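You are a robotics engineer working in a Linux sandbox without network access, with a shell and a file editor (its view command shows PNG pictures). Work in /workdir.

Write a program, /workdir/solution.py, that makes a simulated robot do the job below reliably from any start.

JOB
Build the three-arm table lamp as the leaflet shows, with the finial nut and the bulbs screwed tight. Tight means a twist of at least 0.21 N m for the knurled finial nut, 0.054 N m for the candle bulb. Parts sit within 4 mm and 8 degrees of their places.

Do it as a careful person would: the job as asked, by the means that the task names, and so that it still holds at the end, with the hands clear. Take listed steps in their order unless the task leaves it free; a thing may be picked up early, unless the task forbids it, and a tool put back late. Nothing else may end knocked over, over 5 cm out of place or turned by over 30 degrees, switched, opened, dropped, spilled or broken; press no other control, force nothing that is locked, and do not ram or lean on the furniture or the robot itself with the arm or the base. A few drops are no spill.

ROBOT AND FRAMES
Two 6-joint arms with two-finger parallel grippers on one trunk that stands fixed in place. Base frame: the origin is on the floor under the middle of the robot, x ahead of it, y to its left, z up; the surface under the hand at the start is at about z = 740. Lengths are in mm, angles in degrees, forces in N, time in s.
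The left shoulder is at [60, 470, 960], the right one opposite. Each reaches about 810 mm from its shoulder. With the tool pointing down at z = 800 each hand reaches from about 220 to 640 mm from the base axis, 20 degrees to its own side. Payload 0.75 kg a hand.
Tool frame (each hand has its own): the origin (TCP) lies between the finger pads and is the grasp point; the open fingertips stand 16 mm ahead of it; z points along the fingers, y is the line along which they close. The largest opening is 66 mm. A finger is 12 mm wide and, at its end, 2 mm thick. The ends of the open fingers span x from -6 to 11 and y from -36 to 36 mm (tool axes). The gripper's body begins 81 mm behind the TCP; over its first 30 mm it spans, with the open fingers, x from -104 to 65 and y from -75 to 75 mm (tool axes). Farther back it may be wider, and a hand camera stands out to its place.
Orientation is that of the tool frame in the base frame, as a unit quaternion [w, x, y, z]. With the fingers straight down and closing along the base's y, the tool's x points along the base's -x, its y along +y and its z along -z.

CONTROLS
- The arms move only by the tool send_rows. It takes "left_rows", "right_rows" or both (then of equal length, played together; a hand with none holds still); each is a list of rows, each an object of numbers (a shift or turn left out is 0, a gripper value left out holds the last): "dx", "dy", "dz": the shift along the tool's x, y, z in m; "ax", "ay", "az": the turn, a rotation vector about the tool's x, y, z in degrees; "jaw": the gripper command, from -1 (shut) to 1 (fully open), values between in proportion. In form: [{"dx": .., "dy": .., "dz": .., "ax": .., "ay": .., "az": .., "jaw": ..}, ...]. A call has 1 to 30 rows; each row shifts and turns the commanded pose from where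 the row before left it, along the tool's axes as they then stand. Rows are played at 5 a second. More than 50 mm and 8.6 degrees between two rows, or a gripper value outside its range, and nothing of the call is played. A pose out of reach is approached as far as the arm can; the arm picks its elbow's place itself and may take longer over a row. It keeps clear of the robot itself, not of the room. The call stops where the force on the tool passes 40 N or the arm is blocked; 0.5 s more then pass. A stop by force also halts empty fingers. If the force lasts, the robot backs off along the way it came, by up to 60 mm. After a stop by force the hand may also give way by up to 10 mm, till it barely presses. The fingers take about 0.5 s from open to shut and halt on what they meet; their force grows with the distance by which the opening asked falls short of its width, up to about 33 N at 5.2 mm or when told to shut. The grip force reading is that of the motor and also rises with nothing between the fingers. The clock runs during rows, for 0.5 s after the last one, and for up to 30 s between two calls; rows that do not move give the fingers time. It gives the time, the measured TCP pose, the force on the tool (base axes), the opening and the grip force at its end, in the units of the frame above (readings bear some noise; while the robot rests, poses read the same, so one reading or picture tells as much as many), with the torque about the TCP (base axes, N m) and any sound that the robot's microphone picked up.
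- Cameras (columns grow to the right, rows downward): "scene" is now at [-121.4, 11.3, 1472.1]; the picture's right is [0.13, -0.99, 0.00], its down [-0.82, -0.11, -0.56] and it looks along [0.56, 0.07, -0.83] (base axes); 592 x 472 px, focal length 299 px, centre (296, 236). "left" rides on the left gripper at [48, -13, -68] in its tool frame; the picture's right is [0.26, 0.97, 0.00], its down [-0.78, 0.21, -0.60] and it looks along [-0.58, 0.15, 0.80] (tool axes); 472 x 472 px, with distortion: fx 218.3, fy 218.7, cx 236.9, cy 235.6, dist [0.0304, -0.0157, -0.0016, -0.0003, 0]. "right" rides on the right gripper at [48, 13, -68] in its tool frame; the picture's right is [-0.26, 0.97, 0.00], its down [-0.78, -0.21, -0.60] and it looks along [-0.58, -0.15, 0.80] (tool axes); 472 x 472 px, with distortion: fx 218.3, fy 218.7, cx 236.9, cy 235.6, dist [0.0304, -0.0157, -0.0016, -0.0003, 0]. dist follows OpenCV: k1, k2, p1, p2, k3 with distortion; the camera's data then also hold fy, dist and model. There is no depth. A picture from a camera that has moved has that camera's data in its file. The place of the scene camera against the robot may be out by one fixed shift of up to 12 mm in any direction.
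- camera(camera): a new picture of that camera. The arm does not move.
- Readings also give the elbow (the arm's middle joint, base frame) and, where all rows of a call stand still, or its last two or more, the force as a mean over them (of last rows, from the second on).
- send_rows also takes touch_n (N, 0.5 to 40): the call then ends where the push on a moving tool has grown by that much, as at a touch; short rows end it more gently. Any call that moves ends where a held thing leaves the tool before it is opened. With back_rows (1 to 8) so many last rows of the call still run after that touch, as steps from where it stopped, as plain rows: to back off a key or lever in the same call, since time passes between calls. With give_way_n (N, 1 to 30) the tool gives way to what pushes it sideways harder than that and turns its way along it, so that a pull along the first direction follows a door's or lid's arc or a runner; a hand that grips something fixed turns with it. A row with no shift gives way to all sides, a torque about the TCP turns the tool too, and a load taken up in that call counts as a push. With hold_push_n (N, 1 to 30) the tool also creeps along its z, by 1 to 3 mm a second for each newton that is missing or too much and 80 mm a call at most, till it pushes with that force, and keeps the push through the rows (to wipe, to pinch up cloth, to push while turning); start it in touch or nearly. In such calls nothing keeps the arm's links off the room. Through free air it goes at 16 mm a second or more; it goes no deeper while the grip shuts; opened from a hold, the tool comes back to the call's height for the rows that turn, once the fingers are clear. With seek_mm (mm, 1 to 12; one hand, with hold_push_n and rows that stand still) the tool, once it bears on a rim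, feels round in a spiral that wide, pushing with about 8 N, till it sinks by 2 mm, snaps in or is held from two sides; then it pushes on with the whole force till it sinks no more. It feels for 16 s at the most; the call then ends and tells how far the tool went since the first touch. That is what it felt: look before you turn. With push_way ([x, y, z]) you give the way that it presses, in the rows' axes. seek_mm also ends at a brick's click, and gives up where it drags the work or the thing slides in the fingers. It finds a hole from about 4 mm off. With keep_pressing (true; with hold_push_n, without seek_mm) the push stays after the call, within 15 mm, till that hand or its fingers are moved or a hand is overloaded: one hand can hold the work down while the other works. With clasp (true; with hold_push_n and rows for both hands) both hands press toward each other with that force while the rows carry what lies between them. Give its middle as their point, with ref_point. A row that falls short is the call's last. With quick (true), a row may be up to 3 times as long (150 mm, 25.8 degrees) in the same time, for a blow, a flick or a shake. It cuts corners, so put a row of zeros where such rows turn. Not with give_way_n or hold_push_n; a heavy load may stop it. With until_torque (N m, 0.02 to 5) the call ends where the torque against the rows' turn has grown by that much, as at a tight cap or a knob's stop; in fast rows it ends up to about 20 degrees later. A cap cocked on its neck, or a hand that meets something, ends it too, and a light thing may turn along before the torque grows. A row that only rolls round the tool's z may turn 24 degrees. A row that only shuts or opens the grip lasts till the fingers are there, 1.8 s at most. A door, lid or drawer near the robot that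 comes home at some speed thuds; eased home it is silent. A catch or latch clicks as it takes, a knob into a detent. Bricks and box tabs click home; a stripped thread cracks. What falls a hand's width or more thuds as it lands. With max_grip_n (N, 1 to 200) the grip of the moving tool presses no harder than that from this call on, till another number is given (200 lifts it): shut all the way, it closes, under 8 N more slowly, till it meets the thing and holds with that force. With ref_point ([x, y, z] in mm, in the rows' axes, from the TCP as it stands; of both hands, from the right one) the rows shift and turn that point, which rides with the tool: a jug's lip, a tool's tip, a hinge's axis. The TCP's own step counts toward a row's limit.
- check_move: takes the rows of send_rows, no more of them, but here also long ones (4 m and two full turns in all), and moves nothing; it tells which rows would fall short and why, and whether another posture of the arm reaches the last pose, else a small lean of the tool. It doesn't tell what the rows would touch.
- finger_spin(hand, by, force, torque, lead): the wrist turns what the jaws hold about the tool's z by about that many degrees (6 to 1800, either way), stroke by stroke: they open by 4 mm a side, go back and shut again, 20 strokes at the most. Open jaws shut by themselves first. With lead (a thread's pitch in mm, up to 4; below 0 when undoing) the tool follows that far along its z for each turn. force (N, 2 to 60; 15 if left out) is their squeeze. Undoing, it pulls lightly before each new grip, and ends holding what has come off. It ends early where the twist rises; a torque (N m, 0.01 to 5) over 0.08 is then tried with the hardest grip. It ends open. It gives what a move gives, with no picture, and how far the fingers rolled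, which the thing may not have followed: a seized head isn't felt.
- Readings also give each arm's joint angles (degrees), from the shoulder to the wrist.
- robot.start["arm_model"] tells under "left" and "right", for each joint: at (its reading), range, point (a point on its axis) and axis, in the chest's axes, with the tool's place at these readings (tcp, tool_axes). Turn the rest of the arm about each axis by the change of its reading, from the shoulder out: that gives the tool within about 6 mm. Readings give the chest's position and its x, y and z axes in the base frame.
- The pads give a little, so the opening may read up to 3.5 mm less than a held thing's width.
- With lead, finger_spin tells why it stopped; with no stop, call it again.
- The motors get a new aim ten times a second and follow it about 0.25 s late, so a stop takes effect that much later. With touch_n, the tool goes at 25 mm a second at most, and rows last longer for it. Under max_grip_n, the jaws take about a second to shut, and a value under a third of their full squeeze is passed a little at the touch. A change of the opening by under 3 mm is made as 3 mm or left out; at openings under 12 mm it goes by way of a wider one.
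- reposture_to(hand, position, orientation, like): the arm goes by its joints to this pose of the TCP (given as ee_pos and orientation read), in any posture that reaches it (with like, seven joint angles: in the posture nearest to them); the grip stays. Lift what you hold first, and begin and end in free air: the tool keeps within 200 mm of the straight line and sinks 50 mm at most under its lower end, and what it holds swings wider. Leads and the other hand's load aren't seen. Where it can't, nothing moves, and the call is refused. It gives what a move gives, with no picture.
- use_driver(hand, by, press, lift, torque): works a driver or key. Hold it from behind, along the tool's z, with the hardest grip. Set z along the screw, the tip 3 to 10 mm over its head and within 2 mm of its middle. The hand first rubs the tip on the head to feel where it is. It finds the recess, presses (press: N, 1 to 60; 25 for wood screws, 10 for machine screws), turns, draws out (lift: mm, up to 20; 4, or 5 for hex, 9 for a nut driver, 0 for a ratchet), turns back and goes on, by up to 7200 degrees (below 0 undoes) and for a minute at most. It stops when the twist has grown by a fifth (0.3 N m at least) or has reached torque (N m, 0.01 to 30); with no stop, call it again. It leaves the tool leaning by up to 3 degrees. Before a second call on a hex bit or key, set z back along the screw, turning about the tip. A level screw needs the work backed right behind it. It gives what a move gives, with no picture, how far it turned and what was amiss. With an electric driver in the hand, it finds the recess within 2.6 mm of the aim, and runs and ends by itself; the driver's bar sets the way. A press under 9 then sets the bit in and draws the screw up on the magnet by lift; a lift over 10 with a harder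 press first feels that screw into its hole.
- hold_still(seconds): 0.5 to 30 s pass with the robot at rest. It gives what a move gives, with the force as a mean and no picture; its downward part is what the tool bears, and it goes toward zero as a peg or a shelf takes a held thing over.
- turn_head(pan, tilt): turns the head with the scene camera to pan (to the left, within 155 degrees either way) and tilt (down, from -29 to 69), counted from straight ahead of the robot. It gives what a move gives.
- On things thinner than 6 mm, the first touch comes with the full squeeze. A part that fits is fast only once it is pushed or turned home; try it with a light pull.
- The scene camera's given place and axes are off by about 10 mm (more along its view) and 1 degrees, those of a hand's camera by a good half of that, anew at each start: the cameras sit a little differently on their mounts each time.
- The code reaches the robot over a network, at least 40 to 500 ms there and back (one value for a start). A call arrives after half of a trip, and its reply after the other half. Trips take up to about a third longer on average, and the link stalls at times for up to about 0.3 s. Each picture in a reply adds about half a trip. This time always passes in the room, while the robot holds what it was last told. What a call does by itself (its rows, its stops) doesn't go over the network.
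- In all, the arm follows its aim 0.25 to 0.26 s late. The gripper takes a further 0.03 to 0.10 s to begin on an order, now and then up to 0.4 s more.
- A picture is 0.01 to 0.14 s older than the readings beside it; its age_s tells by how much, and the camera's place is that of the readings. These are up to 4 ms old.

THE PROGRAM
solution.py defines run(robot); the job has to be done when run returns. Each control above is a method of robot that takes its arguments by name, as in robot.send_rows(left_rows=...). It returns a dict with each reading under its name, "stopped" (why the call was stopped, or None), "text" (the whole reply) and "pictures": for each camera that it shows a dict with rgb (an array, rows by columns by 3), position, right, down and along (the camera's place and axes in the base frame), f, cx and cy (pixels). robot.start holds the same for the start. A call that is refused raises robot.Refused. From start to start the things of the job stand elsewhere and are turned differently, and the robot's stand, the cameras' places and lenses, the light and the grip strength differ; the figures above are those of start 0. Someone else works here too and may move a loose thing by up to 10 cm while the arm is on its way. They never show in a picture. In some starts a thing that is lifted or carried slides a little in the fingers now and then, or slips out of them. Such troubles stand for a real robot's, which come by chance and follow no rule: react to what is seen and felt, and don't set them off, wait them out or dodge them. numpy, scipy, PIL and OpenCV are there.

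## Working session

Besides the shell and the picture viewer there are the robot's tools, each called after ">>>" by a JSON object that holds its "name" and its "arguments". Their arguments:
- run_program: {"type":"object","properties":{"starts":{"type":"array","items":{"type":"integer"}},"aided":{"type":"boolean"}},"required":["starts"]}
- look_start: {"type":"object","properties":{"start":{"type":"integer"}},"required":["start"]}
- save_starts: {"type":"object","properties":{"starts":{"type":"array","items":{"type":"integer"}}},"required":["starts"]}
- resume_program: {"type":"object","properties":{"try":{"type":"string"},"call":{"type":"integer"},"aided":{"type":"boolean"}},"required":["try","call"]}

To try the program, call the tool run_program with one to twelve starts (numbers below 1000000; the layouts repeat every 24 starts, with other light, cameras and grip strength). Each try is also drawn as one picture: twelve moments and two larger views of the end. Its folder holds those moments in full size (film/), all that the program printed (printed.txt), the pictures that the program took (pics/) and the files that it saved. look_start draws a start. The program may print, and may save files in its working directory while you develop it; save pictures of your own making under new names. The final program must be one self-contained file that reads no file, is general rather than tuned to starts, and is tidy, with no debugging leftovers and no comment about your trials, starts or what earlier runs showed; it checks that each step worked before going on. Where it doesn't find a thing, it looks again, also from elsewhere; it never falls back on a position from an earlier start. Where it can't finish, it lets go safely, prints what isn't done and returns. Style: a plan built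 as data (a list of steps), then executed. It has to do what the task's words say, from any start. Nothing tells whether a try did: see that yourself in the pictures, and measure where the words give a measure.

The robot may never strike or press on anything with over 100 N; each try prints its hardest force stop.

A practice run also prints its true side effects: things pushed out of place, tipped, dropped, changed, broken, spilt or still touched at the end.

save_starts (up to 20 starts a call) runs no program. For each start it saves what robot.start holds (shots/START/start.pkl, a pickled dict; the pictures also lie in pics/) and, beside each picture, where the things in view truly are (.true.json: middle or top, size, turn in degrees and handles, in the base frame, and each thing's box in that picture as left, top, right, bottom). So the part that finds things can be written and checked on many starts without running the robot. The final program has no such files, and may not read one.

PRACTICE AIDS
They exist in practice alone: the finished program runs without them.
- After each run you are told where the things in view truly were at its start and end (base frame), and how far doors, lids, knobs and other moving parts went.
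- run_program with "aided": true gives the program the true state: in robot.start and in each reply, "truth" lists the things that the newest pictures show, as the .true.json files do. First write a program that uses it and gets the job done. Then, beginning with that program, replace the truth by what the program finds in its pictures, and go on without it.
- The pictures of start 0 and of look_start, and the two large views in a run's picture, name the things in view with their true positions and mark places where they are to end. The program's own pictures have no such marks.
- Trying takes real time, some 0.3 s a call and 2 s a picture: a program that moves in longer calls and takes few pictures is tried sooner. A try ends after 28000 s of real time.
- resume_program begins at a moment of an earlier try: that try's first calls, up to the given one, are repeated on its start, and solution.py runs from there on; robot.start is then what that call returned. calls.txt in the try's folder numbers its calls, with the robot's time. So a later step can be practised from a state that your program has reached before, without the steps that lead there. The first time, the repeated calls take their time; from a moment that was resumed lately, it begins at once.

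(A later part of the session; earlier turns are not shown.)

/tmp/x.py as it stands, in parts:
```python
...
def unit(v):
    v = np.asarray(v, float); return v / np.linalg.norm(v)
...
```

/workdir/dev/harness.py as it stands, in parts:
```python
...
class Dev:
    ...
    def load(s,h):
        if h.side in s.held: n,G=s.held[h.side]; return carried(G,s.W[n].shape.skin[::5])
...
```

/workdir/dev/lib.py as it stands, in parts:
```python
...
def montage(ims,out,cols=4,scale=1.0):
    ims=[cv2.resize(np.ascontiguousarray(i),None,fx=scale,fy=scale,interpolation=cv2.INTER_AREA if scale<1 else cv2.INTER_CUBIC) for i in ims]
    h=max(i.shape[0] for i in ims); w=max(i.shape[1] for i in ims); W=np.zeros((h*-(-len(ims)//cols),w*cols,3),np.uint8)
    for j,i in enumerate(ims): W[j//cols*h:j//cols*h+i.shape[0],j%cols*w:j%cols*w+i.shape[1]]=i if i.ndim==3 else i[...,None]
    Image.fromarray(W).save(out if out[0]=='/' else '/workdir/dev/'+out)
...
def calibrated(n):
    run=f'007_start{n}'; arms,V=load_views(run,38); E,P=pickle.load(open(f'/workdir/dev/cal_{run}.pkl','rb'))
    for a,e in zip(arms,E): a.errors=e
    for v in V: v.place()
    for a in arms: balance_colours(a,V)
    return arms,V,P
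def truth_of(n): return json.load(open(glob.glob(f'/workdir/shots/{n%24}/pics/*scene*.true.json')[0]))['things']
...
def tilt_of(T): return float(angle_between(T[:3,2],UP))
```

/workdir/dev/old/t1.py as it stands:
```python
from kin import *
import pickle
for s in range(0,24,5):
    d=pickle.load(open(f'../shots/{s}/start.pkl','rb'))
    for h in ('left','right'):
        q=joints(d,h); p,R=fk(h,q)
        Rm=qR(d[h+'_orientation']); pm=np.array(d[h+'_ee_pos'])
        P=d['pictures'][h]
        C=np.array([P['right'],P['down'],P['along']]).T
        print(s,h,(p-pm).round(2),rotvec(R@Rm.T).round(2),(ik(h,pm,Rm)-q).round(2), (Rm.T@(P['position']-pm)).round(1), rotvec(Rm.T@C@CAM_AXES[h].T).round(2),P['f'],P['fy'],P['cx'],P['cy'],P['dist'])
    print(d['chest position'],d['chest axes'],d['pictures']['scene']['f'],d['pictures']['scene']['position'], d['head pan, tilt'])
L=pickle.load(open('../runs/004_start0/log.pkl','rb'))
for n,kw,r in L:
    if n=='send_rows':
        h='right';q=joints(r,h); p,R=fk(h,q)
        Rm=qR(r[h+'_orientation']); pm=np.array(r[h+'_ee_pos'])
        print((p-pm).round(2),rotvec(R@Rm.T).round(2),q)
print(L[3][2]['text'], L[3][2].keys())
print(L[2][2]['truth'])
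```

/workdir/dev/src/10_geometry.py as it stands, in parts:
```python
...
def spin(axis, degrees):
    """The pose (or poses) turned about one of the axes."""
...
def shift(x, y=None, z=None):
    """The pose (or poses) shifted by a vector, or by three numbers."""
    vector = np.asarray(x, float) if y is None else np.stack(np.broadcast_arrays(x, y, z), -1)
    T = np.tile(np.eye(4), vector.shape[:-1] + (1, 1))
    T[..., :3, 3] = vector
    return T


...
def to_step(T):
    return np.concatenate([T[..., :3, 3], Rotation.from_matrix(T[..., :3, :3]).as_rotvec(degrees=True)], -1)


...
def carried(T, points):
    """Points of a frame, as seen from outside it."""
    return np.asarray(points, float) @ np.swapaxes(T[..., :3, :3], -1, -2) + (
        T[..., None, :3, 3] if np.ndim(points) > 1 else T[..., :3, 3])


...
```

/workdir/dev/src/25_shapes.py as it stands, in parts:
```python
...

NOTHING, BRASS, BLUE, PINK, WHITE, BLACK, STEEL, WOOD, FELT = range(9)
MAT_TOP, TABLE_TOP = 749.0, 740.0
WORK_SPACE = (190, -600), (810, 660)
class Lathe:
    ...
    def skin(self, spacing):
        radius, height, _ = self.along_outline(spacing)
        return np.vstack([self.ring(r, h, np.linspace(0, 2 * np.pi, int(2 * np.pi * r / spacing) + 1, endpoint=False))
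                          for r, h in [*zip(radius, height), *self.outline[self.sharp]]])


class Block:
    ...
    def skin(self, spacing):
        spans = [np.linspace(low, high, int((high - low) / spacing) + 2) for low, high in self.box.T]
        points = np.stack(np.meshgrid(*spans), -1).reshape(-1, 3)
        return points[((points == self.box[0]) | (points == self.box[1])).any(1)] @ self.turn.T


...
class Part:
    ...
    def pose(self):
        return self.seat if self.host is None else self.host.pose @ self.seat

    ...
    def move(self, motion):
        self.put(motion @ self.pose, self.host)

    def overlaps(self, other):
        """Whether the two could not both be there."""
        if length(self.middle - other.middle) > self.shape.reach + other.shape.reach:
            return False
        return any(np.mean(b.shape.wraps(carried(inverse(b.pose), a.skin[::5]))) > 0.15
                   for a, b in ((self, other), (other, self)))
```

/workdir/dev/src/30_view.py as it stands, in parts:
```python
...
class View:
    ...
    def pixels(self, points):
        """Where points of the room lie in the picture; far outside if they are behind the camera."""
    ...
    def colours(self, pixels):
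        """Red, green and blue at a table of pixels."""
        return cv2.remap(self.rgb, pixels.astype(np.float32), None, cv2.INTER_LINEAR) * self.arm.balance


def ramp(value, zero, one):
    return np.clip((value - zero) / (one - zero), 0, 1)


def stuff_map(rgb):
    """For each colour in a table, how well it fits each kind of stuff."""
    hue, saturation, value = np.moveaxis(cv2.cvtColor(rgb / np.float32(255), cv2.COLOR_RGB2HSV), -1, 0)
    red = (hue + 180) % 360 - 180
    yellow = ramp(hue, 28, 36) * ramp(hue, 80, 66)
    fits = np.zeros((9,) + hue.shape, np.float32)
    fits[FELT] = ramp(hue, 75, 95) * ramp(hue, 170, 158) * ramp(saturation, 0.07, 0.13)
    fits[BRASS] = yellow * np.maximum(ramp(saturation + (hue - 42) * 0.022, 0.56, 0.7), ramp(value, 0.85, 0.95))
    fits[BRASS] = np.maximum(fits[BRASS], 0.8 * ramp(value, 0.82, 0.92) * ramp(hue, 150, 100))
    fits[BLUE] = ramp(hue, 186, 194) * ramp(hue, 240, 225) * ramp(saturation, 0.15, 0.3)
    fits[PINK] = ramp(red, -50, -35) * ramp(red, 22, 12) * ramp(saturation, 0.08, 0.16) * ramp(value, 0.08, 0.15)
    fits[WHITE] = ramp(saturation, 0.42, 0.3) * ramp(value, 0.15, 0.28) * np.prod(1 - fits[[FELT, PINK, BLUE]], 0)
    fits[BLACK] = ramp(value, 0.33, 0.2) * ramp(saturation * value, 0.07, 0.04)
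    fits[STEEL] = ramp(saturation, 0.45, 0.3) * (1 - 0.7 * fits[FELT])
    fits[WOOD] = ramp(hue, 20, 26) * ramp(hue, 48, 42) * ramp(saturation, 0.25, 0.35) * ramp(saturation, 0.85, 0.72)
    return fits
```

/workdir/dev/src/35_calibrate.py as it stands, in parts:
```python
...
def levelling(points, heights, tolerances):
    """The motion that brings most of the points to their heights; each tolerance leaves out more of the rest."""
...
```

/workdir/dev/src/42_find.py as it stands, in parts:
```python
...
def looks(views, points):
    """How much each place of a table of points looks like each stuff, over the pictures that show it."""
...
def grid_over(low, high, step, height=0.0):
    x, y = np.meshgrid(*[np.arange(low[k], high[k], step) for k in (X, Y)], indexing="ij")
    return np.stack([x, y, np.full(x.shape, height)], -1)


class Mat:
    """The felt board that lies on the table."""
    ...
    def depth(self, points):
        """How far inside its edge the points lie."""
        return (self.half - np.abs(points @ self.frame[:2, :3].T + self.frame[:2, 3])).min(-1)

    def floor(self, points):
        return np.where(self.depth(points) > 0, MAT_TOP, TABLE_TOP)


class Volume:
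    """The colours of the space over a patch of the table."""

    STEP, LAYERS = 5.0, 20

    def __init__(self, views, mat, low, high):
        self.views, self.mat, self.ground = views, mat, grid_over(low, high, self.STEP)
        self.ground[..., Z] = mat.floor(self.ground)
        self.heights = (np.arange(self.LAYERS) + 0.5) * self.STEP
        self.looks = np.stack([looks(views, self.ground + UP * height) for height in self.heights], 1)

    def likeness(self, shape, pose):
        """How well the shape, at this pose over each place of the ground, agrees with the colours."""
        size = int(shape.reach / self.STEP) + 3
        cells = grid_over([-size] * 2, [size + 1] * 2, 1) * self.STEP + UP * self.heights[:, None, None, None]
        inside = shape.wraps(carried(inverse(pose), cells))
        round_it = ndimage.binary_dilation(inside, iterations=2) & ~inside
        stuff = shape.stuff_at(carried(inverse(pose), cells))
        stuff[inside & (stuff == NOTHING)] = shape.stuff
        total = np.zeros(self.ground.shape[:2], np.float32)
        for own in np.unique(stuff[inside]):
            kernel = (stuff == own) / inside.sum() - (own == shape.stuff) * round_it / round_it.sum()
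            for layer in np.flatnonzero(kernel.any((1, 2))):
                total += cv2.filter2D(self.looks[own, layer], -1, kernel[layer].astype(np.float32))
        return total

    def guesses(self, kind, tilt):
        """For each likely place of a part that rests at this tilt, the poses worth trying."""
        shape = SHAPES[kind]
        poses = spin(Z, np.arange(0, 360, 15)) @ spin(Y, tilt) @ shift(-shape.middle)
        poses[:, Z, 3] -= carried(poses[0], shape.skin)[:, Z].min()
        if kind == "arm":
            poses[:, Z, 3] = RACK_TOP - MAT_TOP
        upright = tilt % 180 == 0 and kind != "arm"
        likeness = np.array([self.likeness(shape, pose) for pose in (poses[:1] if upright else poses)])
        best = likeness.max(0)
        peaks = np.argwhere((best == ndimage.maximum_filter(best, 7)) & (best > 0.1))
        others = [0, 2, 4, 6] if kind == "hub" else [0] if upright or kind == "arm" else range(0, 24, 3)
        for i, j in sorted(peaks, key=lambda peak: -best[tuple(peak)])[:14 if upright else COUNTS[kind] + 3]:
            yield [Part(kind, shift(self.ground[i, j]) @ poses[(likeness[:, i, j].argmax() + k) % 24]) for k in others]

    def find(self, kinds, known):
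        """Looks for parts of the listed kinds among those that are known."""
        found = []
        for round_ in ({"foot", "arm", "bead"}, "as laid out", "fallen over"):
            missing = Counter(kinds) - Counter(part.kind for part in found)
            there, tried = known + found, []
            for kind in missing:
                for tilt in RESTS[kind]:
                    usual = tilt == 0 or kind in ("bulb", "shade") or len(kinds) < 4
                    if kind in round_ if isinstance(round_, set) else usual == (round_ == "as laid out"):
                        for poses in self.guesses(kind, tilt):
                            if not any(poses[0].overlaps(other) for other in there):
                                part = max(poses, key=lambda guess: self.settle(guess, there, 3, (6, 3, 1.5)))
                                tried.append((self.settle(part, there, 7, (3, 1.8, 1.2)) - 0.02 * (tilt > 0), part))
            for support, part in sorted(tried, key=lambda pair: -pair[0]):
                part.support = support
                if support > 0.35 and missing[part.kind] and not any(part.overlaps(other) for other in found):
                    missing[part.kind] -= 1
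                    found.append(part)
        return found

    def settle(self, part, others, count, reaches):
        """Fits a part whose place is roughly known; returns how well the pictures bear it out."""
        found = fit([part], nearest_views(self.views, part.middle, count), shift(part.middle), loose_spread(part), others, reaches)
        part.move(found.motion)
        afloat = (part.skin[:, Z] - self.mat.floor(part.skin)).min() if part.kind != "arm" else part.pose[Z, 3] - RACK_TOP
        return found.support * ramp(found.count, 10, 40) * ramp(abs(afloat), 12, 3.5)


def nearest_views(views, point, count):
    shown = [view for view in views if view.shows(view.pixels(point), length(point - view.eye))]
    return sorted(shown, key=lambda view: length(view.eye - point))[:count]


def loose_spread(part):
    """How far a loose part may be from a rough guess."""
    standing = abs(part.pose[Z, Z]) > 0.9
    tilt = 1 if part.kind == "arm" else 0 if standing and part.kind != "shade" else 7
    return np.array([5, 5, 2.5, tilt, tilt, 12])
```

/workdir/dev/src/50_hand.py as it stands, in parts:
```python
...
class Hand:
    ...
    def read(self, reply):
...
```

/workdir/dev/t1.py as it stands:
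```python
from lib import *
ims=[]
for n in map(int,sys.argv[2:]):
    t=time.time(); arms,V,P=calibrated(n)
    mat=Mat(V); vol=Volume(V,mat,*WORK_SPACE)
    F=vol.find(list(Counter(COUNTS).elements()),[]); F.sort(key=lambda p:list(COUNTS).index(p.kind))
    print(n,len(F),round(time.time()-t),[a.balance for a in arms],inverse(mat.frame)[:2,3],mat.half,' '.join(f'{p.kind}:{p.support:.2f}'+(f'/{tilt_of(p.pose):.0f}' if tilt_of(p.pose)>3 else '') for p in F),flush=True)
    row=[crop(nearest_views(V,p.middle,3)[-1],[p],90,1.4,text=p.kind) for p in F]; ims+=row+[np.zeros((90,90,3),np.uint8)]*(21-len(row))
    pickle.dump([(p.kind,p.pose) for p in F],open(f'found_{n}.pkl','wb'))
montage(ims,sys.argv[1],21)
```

View /workdir/dev/a.png

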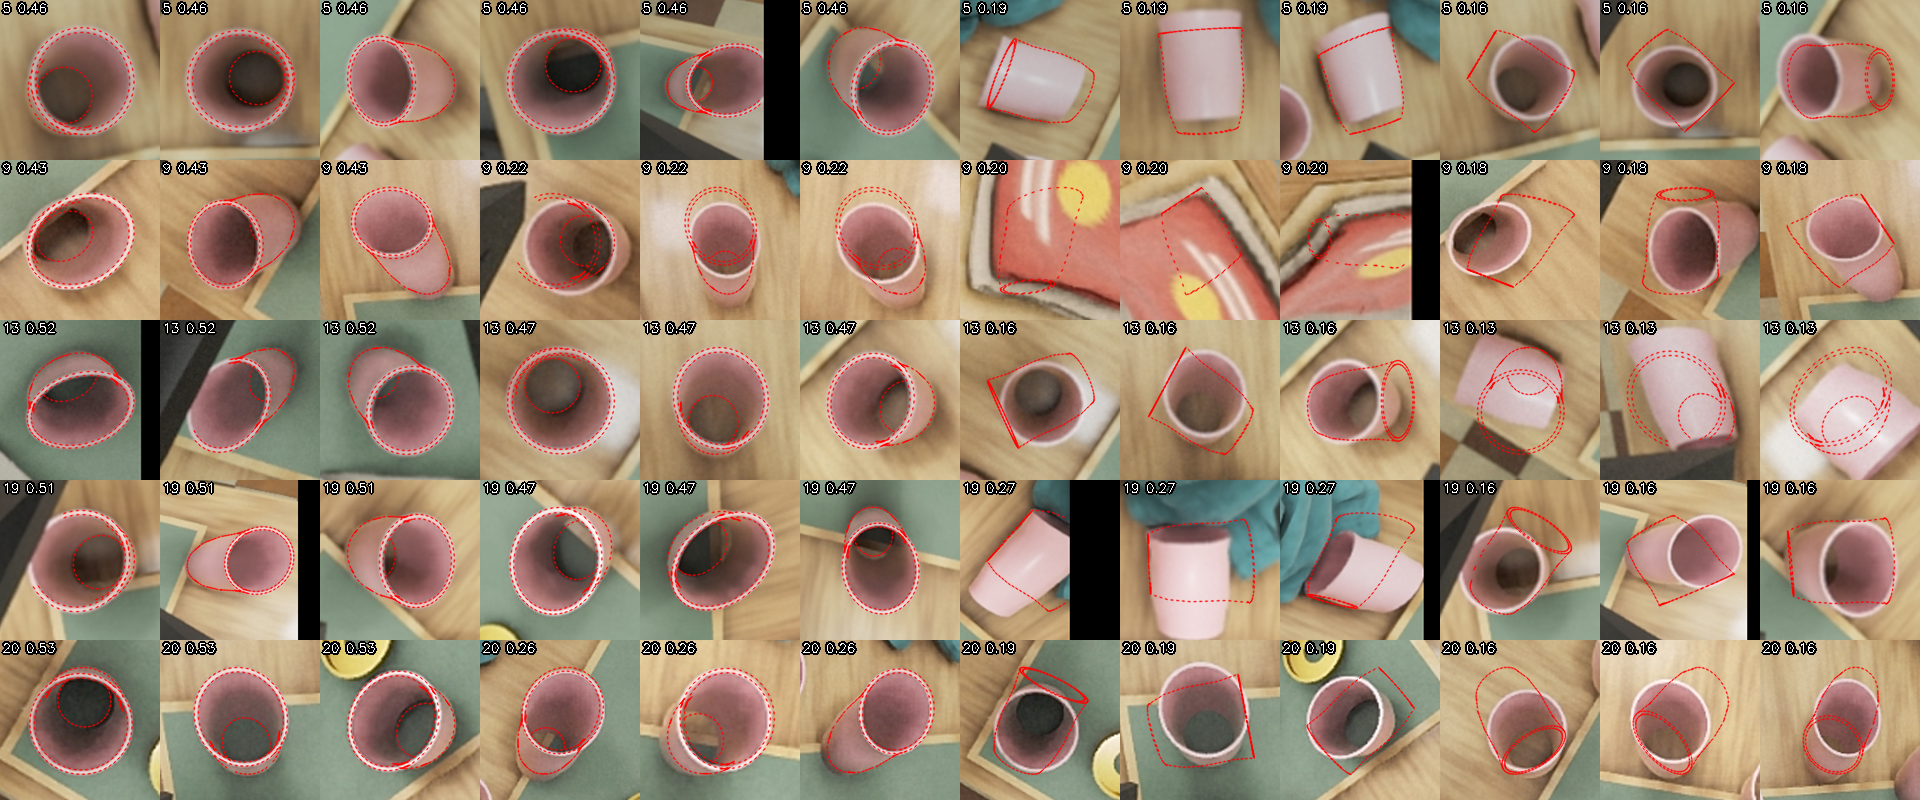

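```bash
cd /workdir/dev; python - <<'E'
s=open('src/42_find.py').read()
a=s.index('class Volume:'); b=s.index('def nearest_views')
s=s[:a]+'''class Volume:
    """The colours of the space over a patch of the table."""

    STEP, LAYERS = 5.0, 20

    def __init__(self, views, mat, low, high):
        self.views, self.mat, self.ground = views, mat, grid_over(low, high, self.STEP)
        self.ground[..., Z] = ndimage.uniform_filter(mat.floor(self.ground), 7)
        self.heights = (np.arange(self.LAYERS) + 0.5) * self.STEP
        self.looks = np.stack([looks(views, self.ground + UP * height) for height in self.heights], 1)

    def likeness(self, shape, pose):
        """How well the shape, at this pose over each place of the ground, agrees with the colours."""
        size = int(shape.reach / self.STEP) + 4
        kernels = np.zeros((9, self.LAYERS, 2 * size + 1, 2 * size + 1), np.float32)
        for body in shape.bodies:
            cells = np.round(carried(pose, body.skin(2.5)) / self.STEP + [size, size, -0.5]).astype(int)
            cells = cells[(cells[:, Z] >= 0) & (cells[:, Z] < self.LAYERS)]
            np.add.at(kernels[body.stuff], (cells[:, Z], cells[:, X], cells[:, Y]), float(body.stuff != NOTHING))
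        kernels /= kernels.sum()
        shadow = ndimage.binary_dilation(ndimage.binary_fill_holes(kernels.any((0, 1))))
        round_it = kernels.any((0, 2, 3))[:, None, None] & ndimage.binary_dilation(shadow, iterations=2) & ~shadow
        kernels[shape.stuff] -= SHELL * round_it / round_it.sum()
        return sum(cv2.filter2D(self.looks[stuff, layer], -1, kernels[stuff, layer])
                   for stuff, layer in np.argwhere(kernels.any((2, 3))))

    def guesses(self, kind, tilt, free):
        """For each likely place of a part that rests at this tilt, the poses worth trying."""
        shape = SHAPES[kind]
        poses = spin(Z, np.arange(0, 360, 15)) @ spin(Y, tilt) @ shift(-shape.middle)
        poses[:, Z, 3] -= carried(poses[0], shape.skin)[:, Z].min()
        if kind == "arm":
            poses[:, Z, 3] = RACK_TOP - MAT_TOP
        upright = tilt % 180 == 0 and kind != "arm"
        likeness = np.array([self.likeness(shape, pose) for pose in (poses[:1] if upright else poses)])
        best = likeness.max(0)
        peaks = np.argwhere((best == ndimage.maximum_filter(best, 7)) & (best > 0.1) & free)
        others = [0, 2, 4, 6] if kind == "hub" else [0] if upright or kind == "arm" else range(0, 24, 3)
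        for i, j in sorted(peaks, key=lambda peak: -best[tuple(peak)])[:12 if upright else COUNTS[kind] + 3]:
            yield [Part(kind, shift(self.ground[i, j]) @ poses[(likeness[:, i, j].argmax() + k) % 24]) for k in others]

    def find(self, kinds, known, taken):
        """Looks for parts of the listed kinds, away from the known parts and from points that are taken."""
        found = []
        for round_ in FINDING:
            missing = Counter(kinds) - Counter(part.kind for part in found)
            there, tried = known + found, []
            solid = cKDTree(np.vstack([taken] + [part.skin[::3] for part in there]))
            free = np.isinf(solid.query(self.ground + 12 * UP, distance_upper_bound=9)[0])
            for kind, tilt in [(kind, tilt) for kind in missing for tilt in round_.get(kind, ())]:
                for poses in self.guesses(kind, tilt, free):
                    if not any(poses[0].overlaps(other) for other in there):
                        part = max(poses, key=lambda guess: self.settle(guess, there, 4, REACH))
                        tried.append((self.settle(part, there, 7, (4, 2, 1.2)) - 0.02 * (tilt > 0), part))
            for support, part in sorted(tried, key=lambda pair: -pair[0]):
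                part.support = support
                if support > 0.3 and missing[part.kind] and not any(part.overlaps(other) for other in found):
                    missing[part.kind] -= 1
                    found.append(part)
        return found

    def settle(self, part, others, count, reaches):
        """Fits a part whose place is roughly known; returns how well the pictures bear it out."""
        found = fit([part], nearest_views(self.views, part.middle, count), shift(part.middle), loose_spread(part), others, reaches)
        part.move(found.motion)
        afloat = (part.skin[:, Z] - self.mat.floor(part.skin)).min() if part.kind != "arm" else part.pose[Z, 3] - RACK_TOP
        return found.support * ramp(found.count, 10, 40) * ramp(abs(afloat), 14, 4)


SHELL, REACH = float(os.environ.get('SHELL_', .5)), eval(os.environ.get('REACH', '(9, 5, 2.5)'))
FINDING = [dict(foot=[0], arm=[0], bead=[0]),
           dict(stem=[0], hub=[0], cover=[0], nut=[0], pan=[0], sleeve=[0], bulb=[72, 100], shade=[0, 88]), RESTS]


def leaflet_points(spots):
    """The upright leaflet as a sheet of points, from the spots printed on it."""
    spots = spots[(spots[:, Z] > MAT_TOP + 15) & (spots[:, X] > 400) & (spots[:, X] < 1000) & (np.abs(spots[:, Y]) < 450)]
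    trios = spots[np.random.default_rng(0).integers(len(spots), size=(300, 3))]
    normals = unit(np.cross(trios[:, 1] - trios[:, 0], trios[:, 2] - trios[:, 0]) + 1e-6)
    agree = np.abs(np.einsum("nkd,nd->nk", spots - trios[:, :1], normals)) < 3
    printed = spots[agree[(agree.sum(1) * (np.abs(normals[:, Z]) < 0.6)).argmax()]]
    middle = printed.mean(0)
    normal = np.linalg.svd(printed - middle, full_matrices=False)[2][2]
    across = unit(np.cross(UP, normal))
    axes = np.array([across, np.cross(normal, across)])
    flat = (printed - middle) @ axes.T
    sheet = grid_over([flat[:, 0].min() - 45, -400], flat.max(0) + 45, 6)[..., :2].reshape(-1, 2) @ axes + middle
    return sheet[sheet[:, Z] > MAT_TOP]


'''+s[b:]
open('src/42_find.py','w').write(s)
E
sed -i 's/vol.find(list(Counter(COUNTS).elements()),\[\])/vol.find(list(Counter(COUNTS).elements()),[],leaflet_points(P))/; s/\[a.balance for a in arms\],inverse(mat.frame)\[:2,3\],mat.half,/leaflet_points(P).min(0),leaflet_points(P).max(0),/' t1.py
export OPENBLAS_NUM_THREADS=1; python t1.py a.png 0 3 5 6 9 10 > o1.txt & python t1.py b.png 13 14 19 20 21 23 > o2.txt; wait; cat o1.txt o2.txt
```

```text
0 21 21 [ 647.41 -276.31  750.01] [ 829.34  213.44 1046.2 ] foot:0.63 stem:0.51 bead:0.56 hub:0.49 arm:0.42 arm:0.39 arm:0.37 cover:0.70 nut:0.56 pan:0.71 pan:0.59 pan:0.59 sleeve:0.67 sleeve:0.67 sleeve:0.63 bulb:0.63/99 bulb:0.62/99 bulb:0.61/98 shade:0.42 shade:0.38 shade:0.35
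3 21 22 [ 662.33 -258.43  751.03] [ 838.3   199.95 1048.09] foot:0.67 stem:0.65 bead:0.71 hub:0.64 arm:0.51 arm:0.50 arm:0.49 cover:0.80 nut:0.61 pan:0.79 pan:0.76 pan:0.70 sleeve:0.82 sleeve:0.81 sleeve:0.77 bulb:0.77/100 bulb:0.72/100 bulb:0.69/71 shade:0.67/90 shade:0.54 shade:0.51
5 21 23 [ 652.12 -379.76  753.77] [ 819.67  196.3  1045.13] foot:0.68 stem:0.62 bead:0.63 hub:0.57 arm:0.50 arm:0.50 arm:0.46 cover:0.76 nut:0.61 pan:0.76 pan:0.69 pan:0.67 sleeve:0.76 sleeve:0.76 sleeve:0.76 bulb:0.71/101 bulb:0.69/100 bulb:0.32/80 shade:0.53/90 shade:0.46 shade:0.46
6 21 22 [ 638.12 -278.58  754.03] [ 813.18  198.28 1045.74] foot:0.69 stem:0.70 bead:0.72 hub:0.68 arm:0.52 arm:0.51 arm:0.50 cover:0.79 nut:0.64 pan:0.82 pan:0.76 pan:0.70 sleeve:0.78 sleeve:0.76 sleeve:0.73 bulb:0.76/100 bulb:0.69/100 bulb:0.62/99 shade:0.56 shade:0.53 shade:0.50
9 21 21 [ 539.63 -140.33  751.54] [ 711.12  340.38 1048.59] foot:0.66 stem:0.64 bead:0.62 hub:0.67 arm:0.39 arm:0.38 arm:0.37 cover:0.87 nut:0.64 pan:0.76 pan:0.75 pan:0.60 sleeve:0.74 sleeve:0.72 sleeve:0.67 bulb:0.74/101 bulb:0.73/100 bulb:0.71/100 shade:0.53 shade:0.52 shade:0.50/14
10 21 21 [ 644.42 -186.78  749.03] [ 816.77  299.71 1045.24] foot:0.62 stem:0.63 bead:0.56 hub:0.54 arm:0.46 arm:0.45 arm:0.41 cover:0.69 nut:0.51 pan:0.66 pan:0.63 pan:0.56 sleeve:0.70 sleeve:0.68 sleeve:0.67 bulb:0.77/98 bulb:0.75/100 bulb:0.68/100 shade:0.49 shade:0.46 shade:0.45
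13 21 20 [ 592.09 -223.25  752.79] [ 763.21  238.78 1048.96] foot:0.65 stem:0.54 bead:0.64 hub:0.59 arm:0.50 arm:0.50 arm:0.47 cover:0.83 nut:0.52 pan:0.74 pan:0.65 pan:0.64 sleeve:0.75 sleeve:0.71 sleeve:0.70 bulb:0.79/98 bulb:0.77/100 bulb:0.70/101 shade:0.59/89 shade:0.52 shade:0.46
14 20 22 [ 642.04 -264.76  752.07] [ 813.87  198.25 1042.45] foot:0.66 stem:0.62 bead:0.66 hub:0.54 arm:0.50 arm:0.47 arm:0.47 cover:0.81 nut:0.68 pan:0.83 pan:0.73 pan:0.70 sleeve:0.74 sleeve:0.71 bulb:0.70/101 bulb:0.70/100 bulb:0.67/98 shade:0.49/12 shade:0.48 shade:0.48
19 21 23 [ 605.82 -286.47  751.64] [ 781.18  159.73 1048.68] foot:0.63 stem:0.57 bead:0.61 hub:0.61 arm:0.40 arm:0.38 arm:0.36 cover:0.66 nut:0.58 pan:0.78 pan:0.69 pan:0.67 sleeve:0.77 sleeve:0.73 sleeve:0.65 bulb:0.75/98 bulb:0.66/99 bulb:0.63/73 shade:0.58/81 shade:0.51/13 shade:0.47
20 21 20 [ 648.82 -135.98  753.21] [ 817.32  338.56 1037.86] foot:0.66 stem:0.66 bead:0.68 hub:0.61 arm:0.41 arm:0.40 arm:0.40 cover:0.74 nut:0.64 pan:0.78 pan:0.71 pan:0.70 sleeve:0.79 sleeve:0.77 sleeve:0.71 bulb:0.74/101 bulb:0.70/100 bulb:0.67/100 shade:0.59 shade:0.56 shade:0.53
21 21 22 [ 693.69 -280.42  751.31] [ 869.48  201.45 1047.8 ] foot:0.62 stem:0.56 bead:0.55 hub:0.57 arm:0.43 arm:0.41 arm:0.40 cover:0.65 nut:0.58 pan:0.71 pan:0.69 pan:0.65 sleeve:0.70 sleeve:0.69 sleeve:0.67 bulb:0.72/100 bulb:0.61/98 bulb:0.60/99 shade:0.46 shade:0.45 shade:0.40
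23 21 21 [ 639.21 -377.99  750.02] [ 812.24  150.64 1046.16] foot:0.65 stem:0.58 bead:0.64 hub:0.58 arm:0.48 arm:0.47 arm:0.47 cover:0.72 nut:0.62 pan:0.76 pan:0.61 pan:0.59 sleeve:0.75 sleeve:0.74 sleeve:0.69 bulb:0.75/101 bulb:0.68/101 bulb:0.64/100 shade:0.50 shade:0.48 shade:0.48
```

```bash
cd /workdir/dev; cat > t3.py <<'E'
from lib import *
ims=[]
for n,kind in [(14,'sleeve'),(9,'sleeve'),(6,'sleeve')]:
    arms,V,P=calibrated(n); mat=Mat(V); vol=Volume(V,mat,*WORK_SPACE)
    S=SHAPES[kind]; l=vol.likeness(S,np.eye(4))
    ims+=[np.clip(l*500,0,255).astype(np.uint8)[::-1,::-1],np.clip(vol.looks[WHITE,5]*255,0,255).astype(np.uint8)[::-1,::-1],np.clip(vol.looks[WHITE,2]*255,0,255).astype(np.uint8)[::-1,::-1]]
    for t in truth_of(n):
        if 'sleeve' in t['name']:
            i,j=((np.array(t['centre'][:2])-WORK_SPACE[0])/5).astype(int); print(n,t['centre'],l[i-2:i+3,j-2:j+3].max())
    peaks=np.argwhere((l==ndimage.maximum_filter(l,7))&(l>.1)); print(len(peaks),np.sort(l[tuple(peaks.T)])[::-1])
montage(ims,'a.png',3,2.4)
E
python t3.py
```

```text
14 [533.0, 94.0, 763.0] 0.6797497
14 [501.0, 20.0, 763.0] 0.62977093
14 [332.0, -179.0, 763.0] 0.50471526
153 [0.76 0.74 0.72 0.69 0.69 0.69 0.68 0.65 0.64 0.63 0.63 0.63 0.61 0.6  0.59 0.58 0.57 0.55 0.54 0.53 0.53 0.52 0.52 0.52 0.51 0.51 0.51 0.5  0.5  0.5  0.5  0.5  0.5  0.49 0.49 0.49 0.49 0.49 0.49
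 0.49 0.49 0.49 0.49 0.48 0.48 0.47 0.46 0.46 0.45 0.45 0.44 0.44 0.43 0.42 0.42 0.42 0.4  0.4  0.4  0.39 0.39 0.39 0.39 0.38 0.38 0.37 0.36 0.36 0.36 0.35 0.35 0.35 0.34 0.32 0.32 0.31 0.31 0.3
 0.3  0.29 0.29 0.28 0.28 0.28 0.28 0.27 0.27 0.26 0.25 0.25 0.25 0.24 0.23 0.23 0.23 0.23 0.22 0.22 0.22 0.22 0.21 0.21 0.21 0.21 0.2  0.2  0.2  0.2  0.2  0.19 0.19 0.19 0.19 0.19 0.19 0.19 0.18
 0.17 0.17 0.17 0.17 0.17 0.17 0.17 0.16 0.16 0.14 0.14 0.14 0.14 0.14 0.14 0.14 0.13 0.13 0.13 0.13 0.13 0.13 0.12 0.12 0.12 0.12 0.12 0.11 0.11 0.11 0.11 0.11 0.11 0.11 0.1  0.1 ]
9 [380.0, 254.0, 763.0] 0.6280188
9 [423.0, 198.0, 763.0] 0.6050565
9 [439.0, -13.0, 763.0] 0.61609477
141 [0.76 0.76 0.74 0.71 0.68 0.67 0.67 0.66 0.66 0.63 0.62 0.61 0.61 0.61 0.6  0.6  0.6  0.6  0.57 0.56 0.56 0.56 0.54 0.53 0.53 0.52 0.51 0.51 0.51 0.51 0.51 0.51 0.51 0.51 0.51 0.5  0.5  0.5  0.5
 0.5  0.5  0.5  0.49 0.49 0.49 0.48 0.48 0.48 0.47 0.47 0.45 0.44 0.42 0.4  0.4  0.39 0.38 0.37 0.37 0.37 0.36 0.35 0.33 0.33 0.32 0.32 0.29 0.29 0.29 0.29 0.27 0.27 0.27 0.27 0.26 0.26 0.25 0.25
 0.25 0.25 0.24 0.24 0.24 0.23 0.23 0.23 0.22 0.22 0.22 0.22 0.22 0.22 0.22 0.21 0.21 0.21 0.21 0.2  0.2  0.2  0.2  0.2  0.2  0.19 0.19 0.19 0.19 0.19 0.19 0.18 0.18 0.18 0.17 0.17 0.17 0.16 0.16
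 0.16 0.15 0.15 0.14 0.14 0.14 0.14 0.13 0.13 0.13 0.12 0.12 0.12 0.12 0.11 0.11 0.11 0.11 0.11 0.11 0.11 0.1  0.1  0.1 ]
6 [537.0, 70.0, 763.0] 0.6593368
6 [609.0, -18.0, 763.0] 0.6207265
6 [427.0, -226.0, 763.0] 0.5979973
137 [0.76 0.73 0.69 0.69 0.66 0.65 0.65 0.65 0.64 0.64 0.62 0.6  0.6  0.59 0.58 0.58 0.57 0.57 0.56 0.55 0.54 0.54 0.54 0.54 0.53 0.52 0.52 0.51 0.51 0.5  0.5  0.5  0.49 0.49 0.48 0.48 0.48 0.48 0.48
 0.48 0.48 0.45 0.44 0.43 0.42 0.42 0.42 0.4  0.4  0.39 0.38 0.38 0.38 0.37 0.36 0.36 0.35 0.35 0.35 0.35 0.34 0.33 0.33 0.32 0.31 0.31 0.29 0.28 0.27 0.27 0.27 0.27 0.27 0.27 0.26 0.26 0.26 0.26
 0.25 0.25 0.25 0.24 0.24 0.24 0.24 0.23 0.22 0.22 0.22 0.22 0.22 0.22 0.22 0.21 0.21 0.2  0.19 0.19 0.19 0.19 0.19 0.18 0.18 0.18 0.17 0.17 0.17 0.16 0.16 0.16 0.16 0.15 0.15 0.15 0.15 0.14 0.14
 0.14 0.14 0.14 0.14 0.13 0.13 0.13 0.12 0.12 0.12 0.11 0.11 0.11 0.11 0.11 0.11 0.1  0.1  0.1  0.1 ]
```

View /workdir/dev/a.png

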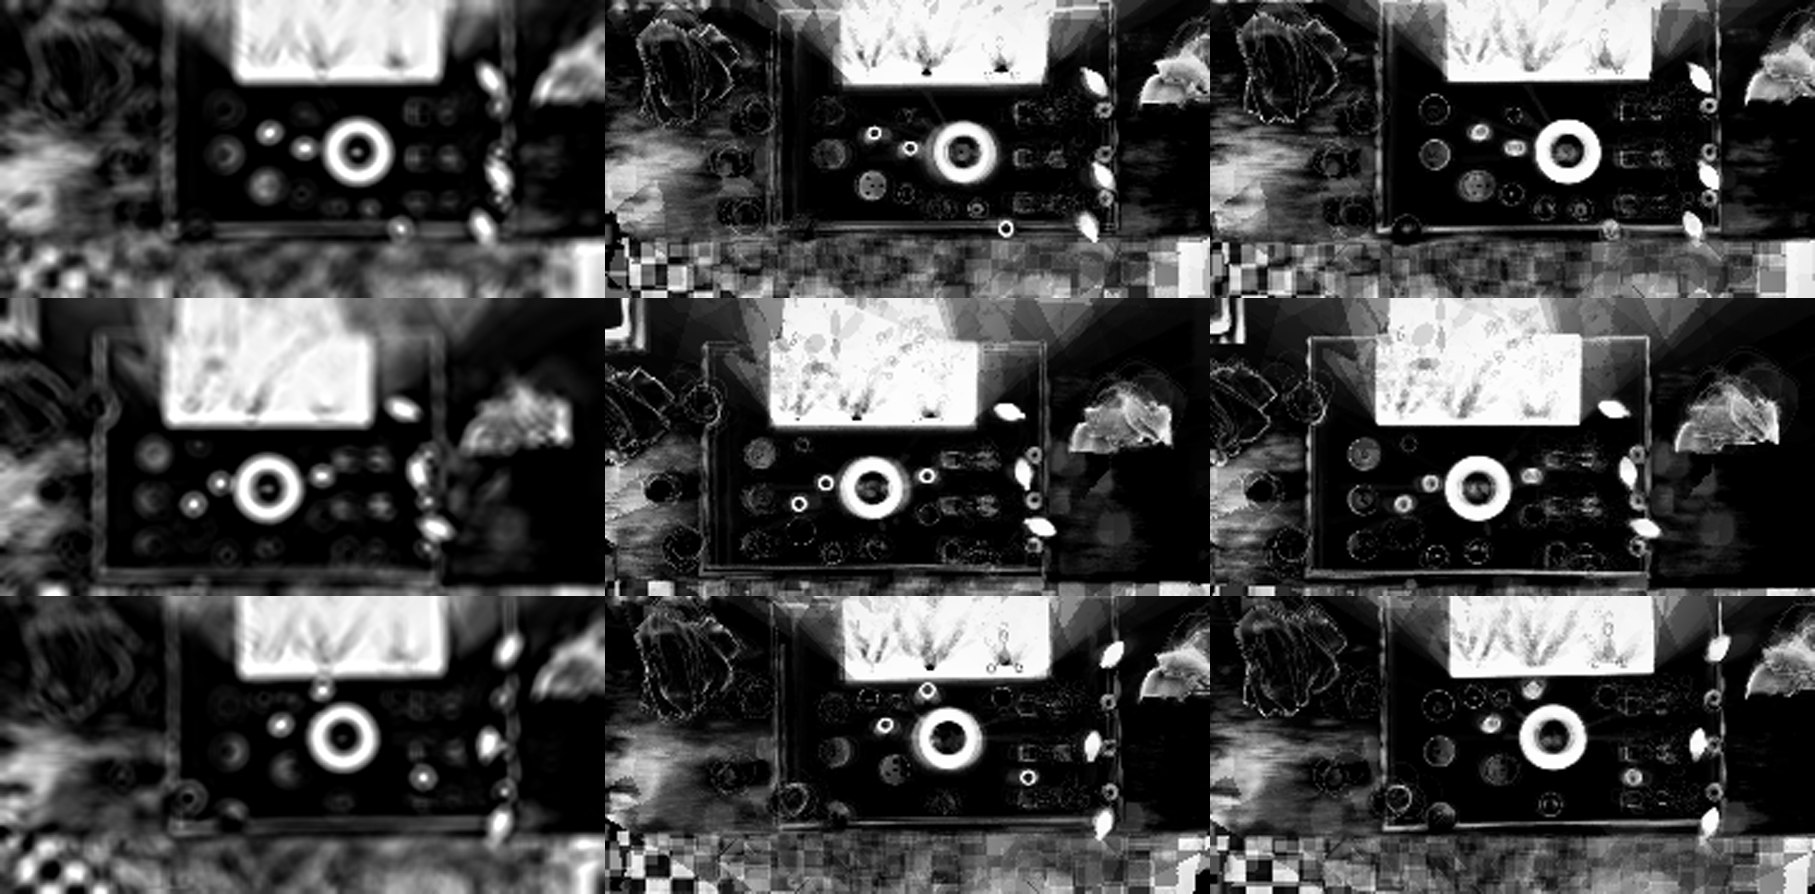

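```bash
cd /workdir/dev; python - <<'E'
s=open('src/42_find.py').read()
s=s.replace("distance_upper_bound=9)","distance_upper_bound=5)")
s=s.replace('''                    if not any(poses[0].overlaps(other) for other in there):
                        part''','''                    poses = [guess for guess in poses if not any(guess.overlaps(other) for other in there)]
                    if poses:
                        part''')
s=s.replace("def leaflet_points(spots):","def leaflet_points(views, spots):")
a=s.index("    flat = (printed - middle) @ axes.T"); b=s.index("def nearest_views")
s=s[:a]+'''    sheet = grid_over([-450, -400], [450, ((printed - middle) @ axes[1]).max() + 45], 5)[..., :2] @ axes + middle
    sheet = sheet[:, sheet[:, :, Z].mean(0) > MAT_TOP]
    strips, _ = ndimage.label(np.median(looks(views, sheet[:, 2:12])[WHITE], 1) > 0.8)
    paper = np.flatnonzero(np.isin(strips, np.flatnonzero(np.bincount(strips)[1:] > 8) + 1))
    return sheet[paper.min():paper.max() + 1].reshape(-1, 3)


'''+s[b:]
s=s.replace("    across = unit(np.cross(UP, normal))\n","    across = unit(np.cross(UP, normal))\n")
open('src/42_find.py','w').write(s)
E
sed -i 's/leaflet_points(P)/leaflet_points(V,P)/g' t1.py
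export OPENBLAS_NUM_THREADS=1 SHELL_=0.9; python t1.py a.png 0 3 5 6 9 10 > o1.txt & python t1.py b.png 13 14 19 20 21 23 > o2.txt; wait; cat o1.txt o2.txt
```

```text
0 21 18 [ 648.33 -246.4   750.01] [ 830.17  172.39 1048.79] foot:0.63 stem:0.51 bead:0.56 hub:0.49 arm:0.42 arm:0.39 arm:0.37 cover:0.70 nut:0.56 pan:0.71 pan:0.59 pan:0.59 sleeve:0.67 sleeve:0.67 sleeve:0.63 bulb:0.63/99 bulb:0.62/99 bulb:0.61/98 shade:0.42 shade:0.38 shade:0.35
3 21 18 [ 662.41 -252.79  751.03] [ 836.8   164.57 1046.35] foot:0.67 stem:0.65 bead:0.71 hub:0.64 arm:0.51 arm:0.50 arm:0.49 cover:0.80 nut:0.61 pan:0.79 pan:0.76 pan:0.70 sleeve:0.82 sleeve:0.81 sleeve:0.77 bulb:0.77/100 bulb:0.72/100 bulb:0.69/71 shade:0.67/90 shade:0.54 shade:0.51
5 21 18 [ 651.14 -257.97  752.04] [ 820.62  162.09 1046.87] foot:0.68 stem:0.62 bead:0.63 hub:0.57 arm:0.50 arm:0.50 arm:0.46 cover:0.76 nut:0.61 pan:0.76 pan:0.69 pan:0.67 sleeve:0.76 sleeve:0.76 sleeve:0.76 bulb:0.71/101 bulb:0.69/100 bulb:0.68/101 shade:0.53/90 shade:0.46 shade:0.46
6 21 18 [ 638.35 -260.8   753.16] [ 814.36  157.11 1048.34] foot:0.69 stem:0.70 bead:0.72 hub:0.68 arm:0.52 arm:0.51 arm:0.50 cover:0.79 nut:0.64 pan:0.82 pan:0.76 pan:0.70 sleeve:0.78 sleeve:0.76 sleeve:0.73 bulb:0.76/100 bulb:0.69/100 bulb:0.62/99 shade:0.56 shade:0.53 shade:0.50
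9 21 18 [ 540.26 -108.34  752.41] [ 710.48  307.36 1047.72] foot:0.66 stem:0.64 bead:0.62 hub:0.67 arm:0.39 arm:0.38 arm:0.37 cover:0.87 nut:0.64 pan:0.76 pan:0.75 pan:0.60 sleeve:0.74 sleeve:0.72 sleeve:0.67 bulb:0.74/101 bulb:0.73/100 bulb:0.71/100 shade:0.53 shade:0.52 shade:0.50/14
10 21 21 [ 646.5  -159.88  752.5 ] [ 817.66  260.61 1046.98] foot:0.62 stem:0.63 bead:0.56 hub:0.54 arm:0.46 arm:0.45 arm:0.41 cover:0.69 nut:0.51 pan:0.66 pan:0.63 pan:0.56 sleeve:0.70 sleeve:0.68 sleeve:0.67 bulb:0.77/98 bulb:0.75/100 bulb:0.68/100 shade:0.49 shade:0.46 shade:0.45
13 21 21 [ 591.1  -217.5   751.06] [ 761.21  197.54 1045.49] foot:0.65 stem:0.54 bead:0.64 hub:0.59 arm:0.50 arm:0.50 arm:0.47 cover:0.83 nut:0.52 pan:0.74 pan:0.65 pan:0.64 sleeve:0.75 sleeve:0.71 sleeve:0.70 bulb:0.79/98 bulb:0.77/100 bulb:0.70/101 shade:0.59/89 shade:0.52 shade:0.46
14 21 21 [ 642.25 -256.83  752.07] [ 815.84  164.2  1045.91] foot:0.66 stem:0.62 bead:0.66 hub:0.54 arm:0.50 arm:0.47 arm:0.47 cover:0.81 nut:0.68 pan:0.83 pan:0.73 pan:0.70 sleeve:0.74 sleeve:0.71 sleeve:0.59 bulb:0.70/101 bulb:0.70/100 bulb:0.67/98 shade:0.49/12 shade:0.48 shade:0.48
19 21 20 [ 606.14 -299.55  752.5 ] [ 782.61  117.67 1052.15] foot:0.63 stem:0.57 bead:0.61 hub:0.61 arm:0.40 arm:0.38 arm:0.36 cover:0.66 nut:0.58 pan:0.78 pan:0.69 pan:0.67 sleeve:0.77 sleeve:0.73 sleeve:0.65 bulb:0.75/98 bulb:0.66/99 bulb:0.63/73 shade:0.58/81 shade:0.51/13 shade:0.47
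20 21 21 [ 646.88 -110.39  749.76] [ 817.72  305.16 1038.73] foot:0.66 stem:0.66 bead:0.68 hub:0.61 arm:0.41 arm:0.40 arm:0.40 cover:0.74 nut:0.64 pan:0.78 pan:0.71 pan:0.70 sleeve:0.79 sleeve:0.77 sleeve:0.71 bulb:0.74/101 bulb:0.70/100 bulb:0.67/100 shade:0.59 shade:0.56 shade:0.53
21 21 20 [ 694.61 -252.97  752.17] [ 871.17  163.91 1051.27] foot:0.62 stem:0.56 bead:0.55 hub:0.57 arm:0.43 arm:0.41 arm:0.40 cover:0.65 nut:0.58 pan:0.71 pan:0.69 pan:0.65 sleeve:0.70 sleeve:0.69 sleeve:0.67 bulb:0.72/100 bulb:0.61/98 bulb:0.60/99 shade:0.46 shade:0.45 shade:0.40
23 21 22 [ 639.47 -309.61  750.02] [ 813.58  106.02 1048.76] foot:0.65 stem:0.58 bead:0.64 hub:0.58 arm:0.48 arm:0.47 arm:0.47 cover:0.72 nut:0.62 pan:0.76 pan:0.61 pan:0.59 sleeve:0.75 sleeve:0.74 sleeve:0.69 bulb:0.75/101 bulb:0.68/101 bulb:0.65/100 shade:0.50 shade:0.48 shade:0.48
```

```bash
cd /workdir/dev; python - <<'E'
s=open('src/42_find.py').read()
s=s.replace("SHELL, REACH = float(os.environ.get('SHELL_', .5)), eval(os.environ.get('REACH', '(9, 5, 2.5)'))\n","").replace("SHELL *","0.9 *").replace("REACH)","(9, 5, 2.5))")
s=s.replace("np.zeros((9,) +","np.zeros((STUFFS,) +").replace("np.zeros((9, self","np.zeros((STUFFS, self")
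s=s.replace('''    def settle(self''','''    def clutter(self, parts):
        """Points in the wooden stands on the mat and in the cloths beside it."""
        points = self.ground + UP * self.heights[:, None, None, None]
        wood = (self.looks[WOOD] > 0.55) & (self.mat.depth(self.ground) > 0) & (points[..., Z] > MAT_TOP + 6)
        solid = ndimage.binary_opening(wood | (self.looks[CLOTH] > 0.75), np.ones((1, 2, 2)))
        points = points[solid & ~ndimage.binary_erosion(solid)]
        return points[np.isinf(cKDTree(np.vstack([part.skin for part in parts])).query(points, distance_upper_bound=6)[0])]

    def settle(self''')
open('src/42_find.py','w').write(s)
s=open('src/30_view.py').read()
s=s.replace("np.zeros((9,) +","np.zeros((STUFFS,) +").replace("[[FELT, PINK, BLUE]]","[[FELT, PINK, CLOTH]]").replace("    fits[WHITE] =","    fits[CLOTH] = ramp(hue, 158, 168) * ramp(hue, 315, 300) * ramp(saturation, 0.15, 0.28)\n    fits[WHITE] =")
open('src/30_view.py','w').write(s)
s=open('src/25_shapes.py').read()
s=s.replace("NOTHING, BRASS, BLUE, PINK, WHITE, BLACK, STEEL, WOOD, FELT = range(9)","NOTHING, BRASS, BLUE, PINK, WHITE, BLACK, STEEL, WOOD, FELT, CLOTH, STUFFS = range(11)")
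open('src/25_shapes.py','w').write(s)
E
cat > t3.py <<'E'
from lib import *
ims=[]
for n in map(int,sys.argv[1:]):
    arms,V,P=calibrated(n); mat=Mat(V); vol=Volume(V,mat,*WORK_SPACE); F=[Part(*x) for x in pickle.load(open(f'found_{n}.pkl','rb'))]
    C=vol.clutter(F); print(n,len(C))
    S=[p for p in F if tilt_of(p.pose)<3 and p.kind not in('arm','shade')]; B=np.array([p.pose[:3,3] for p in S]); M=levelling(B,749,(4,2,1)); print(to_step(M)[3:],dict(zip([p.kind for p in S],(carried(M,B)[:,2]-749).round(1).tolist())),[round(float((M@p.pose)[2,3]),1) for p in F if p.kind in('arm','shade')])
    im=np.zeros((310,630,3),np.uint8)
    for p in F:
        for x,y,z in p.skin[::3]: im[int((810-x)/2)%310,int((660-y)/2)]=(90,90,90)
    for x,y,z in C[np.argsort(C[:,2])]: cv2.circle(im,(int((660-y)/2),int((810-x)/2)),1,cv2.applyColorMap(np.uint8([[min(255,(z-740)*3)]]),cv2.COLORMAP_JET)[0,0,::-1].tolist(),-1)
    ims.append(im)
    if n==6:
        v=V[7]; I=cv2.resize(v.rgb,None,fx=2,fy=2)
        for q in v.pixels(C): cv2.circle(I,(int(q[0]*2+1),int(q[1]*2+1)),1,(255,0,0),-1)
        montage([I],'b.png',1)
montage(ims,'a.png',3)
E
python t3.py 0 5 6 9 13 19
```

```text
0 18165
[-0.25  0.01  0.  ] {'foot': -0.5, 'stem': 1.1, 'bead': 0.6, 'hub': -0.9, 'cover': -0.1, 'nut': 0.6, 'pan': -0.2, 'sleeve': -0.5} [796.9, 796.8, 796.9, 749.1, 748.8, 738.6]
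5 16047
[-0.11  0.37  0.  ] {'foot': -0.4, 'stem': -0.3, 'bead': 0.6, 'hub': -0.3, 'cover': -0.2, 'nut': 1.0, 'pan': 0.5, 'sleeve': 0.6} [796.7, 797.5, 797.3, 766.3, 749.0, 739.4]
6 18021
[0.   0.32 0.  ] {'foot': -0.7, 'stem': -0.1, 'bead': 1.2, 'hub': -0.4, 'cover': -0.1, 'nut': 1.1, 'pan': 0.3, 'sleeve': 0.4} [796.2, 795.8, 795.9, 740.0, 739.9, 749.6]
9 18979
[0.06 0.32 0.  ] {'foot': -1.3, 'stem': 0.1, 'bead': 0.5, 'hub': -0.6, 'cover': -0.0, 'nut': 0.8, 'pan': 0.1, 'sleeve': -0.1} [796.3, 796.0, 795.3, 748.8, 739.3, 745.4]
13 18135
[-0.18  0.02  0.  ] {'foot': -0.8, 'stem': 0.2, 'bead': 0.7, 'hub': -0.7, 'cover': -0.1, 'nut': 1.0, 'pan': 0.0, 'sleeve': -0.1} [796.3, 795.9, 795.8, 765.9, 749.2, 740.3]
19 20017
[-0.09  0.44  0.  ] {'foot': -0.8, 'stem': 0.0, 'bead': 1.4, 'hub': -0.3, 'cover': -0.1, 'nut': 0.8, 'pan': -0.1, 'sleeve': 0.3} [795.6, 796.1, 795.6, 762.6, 745.5, 749.2]
```

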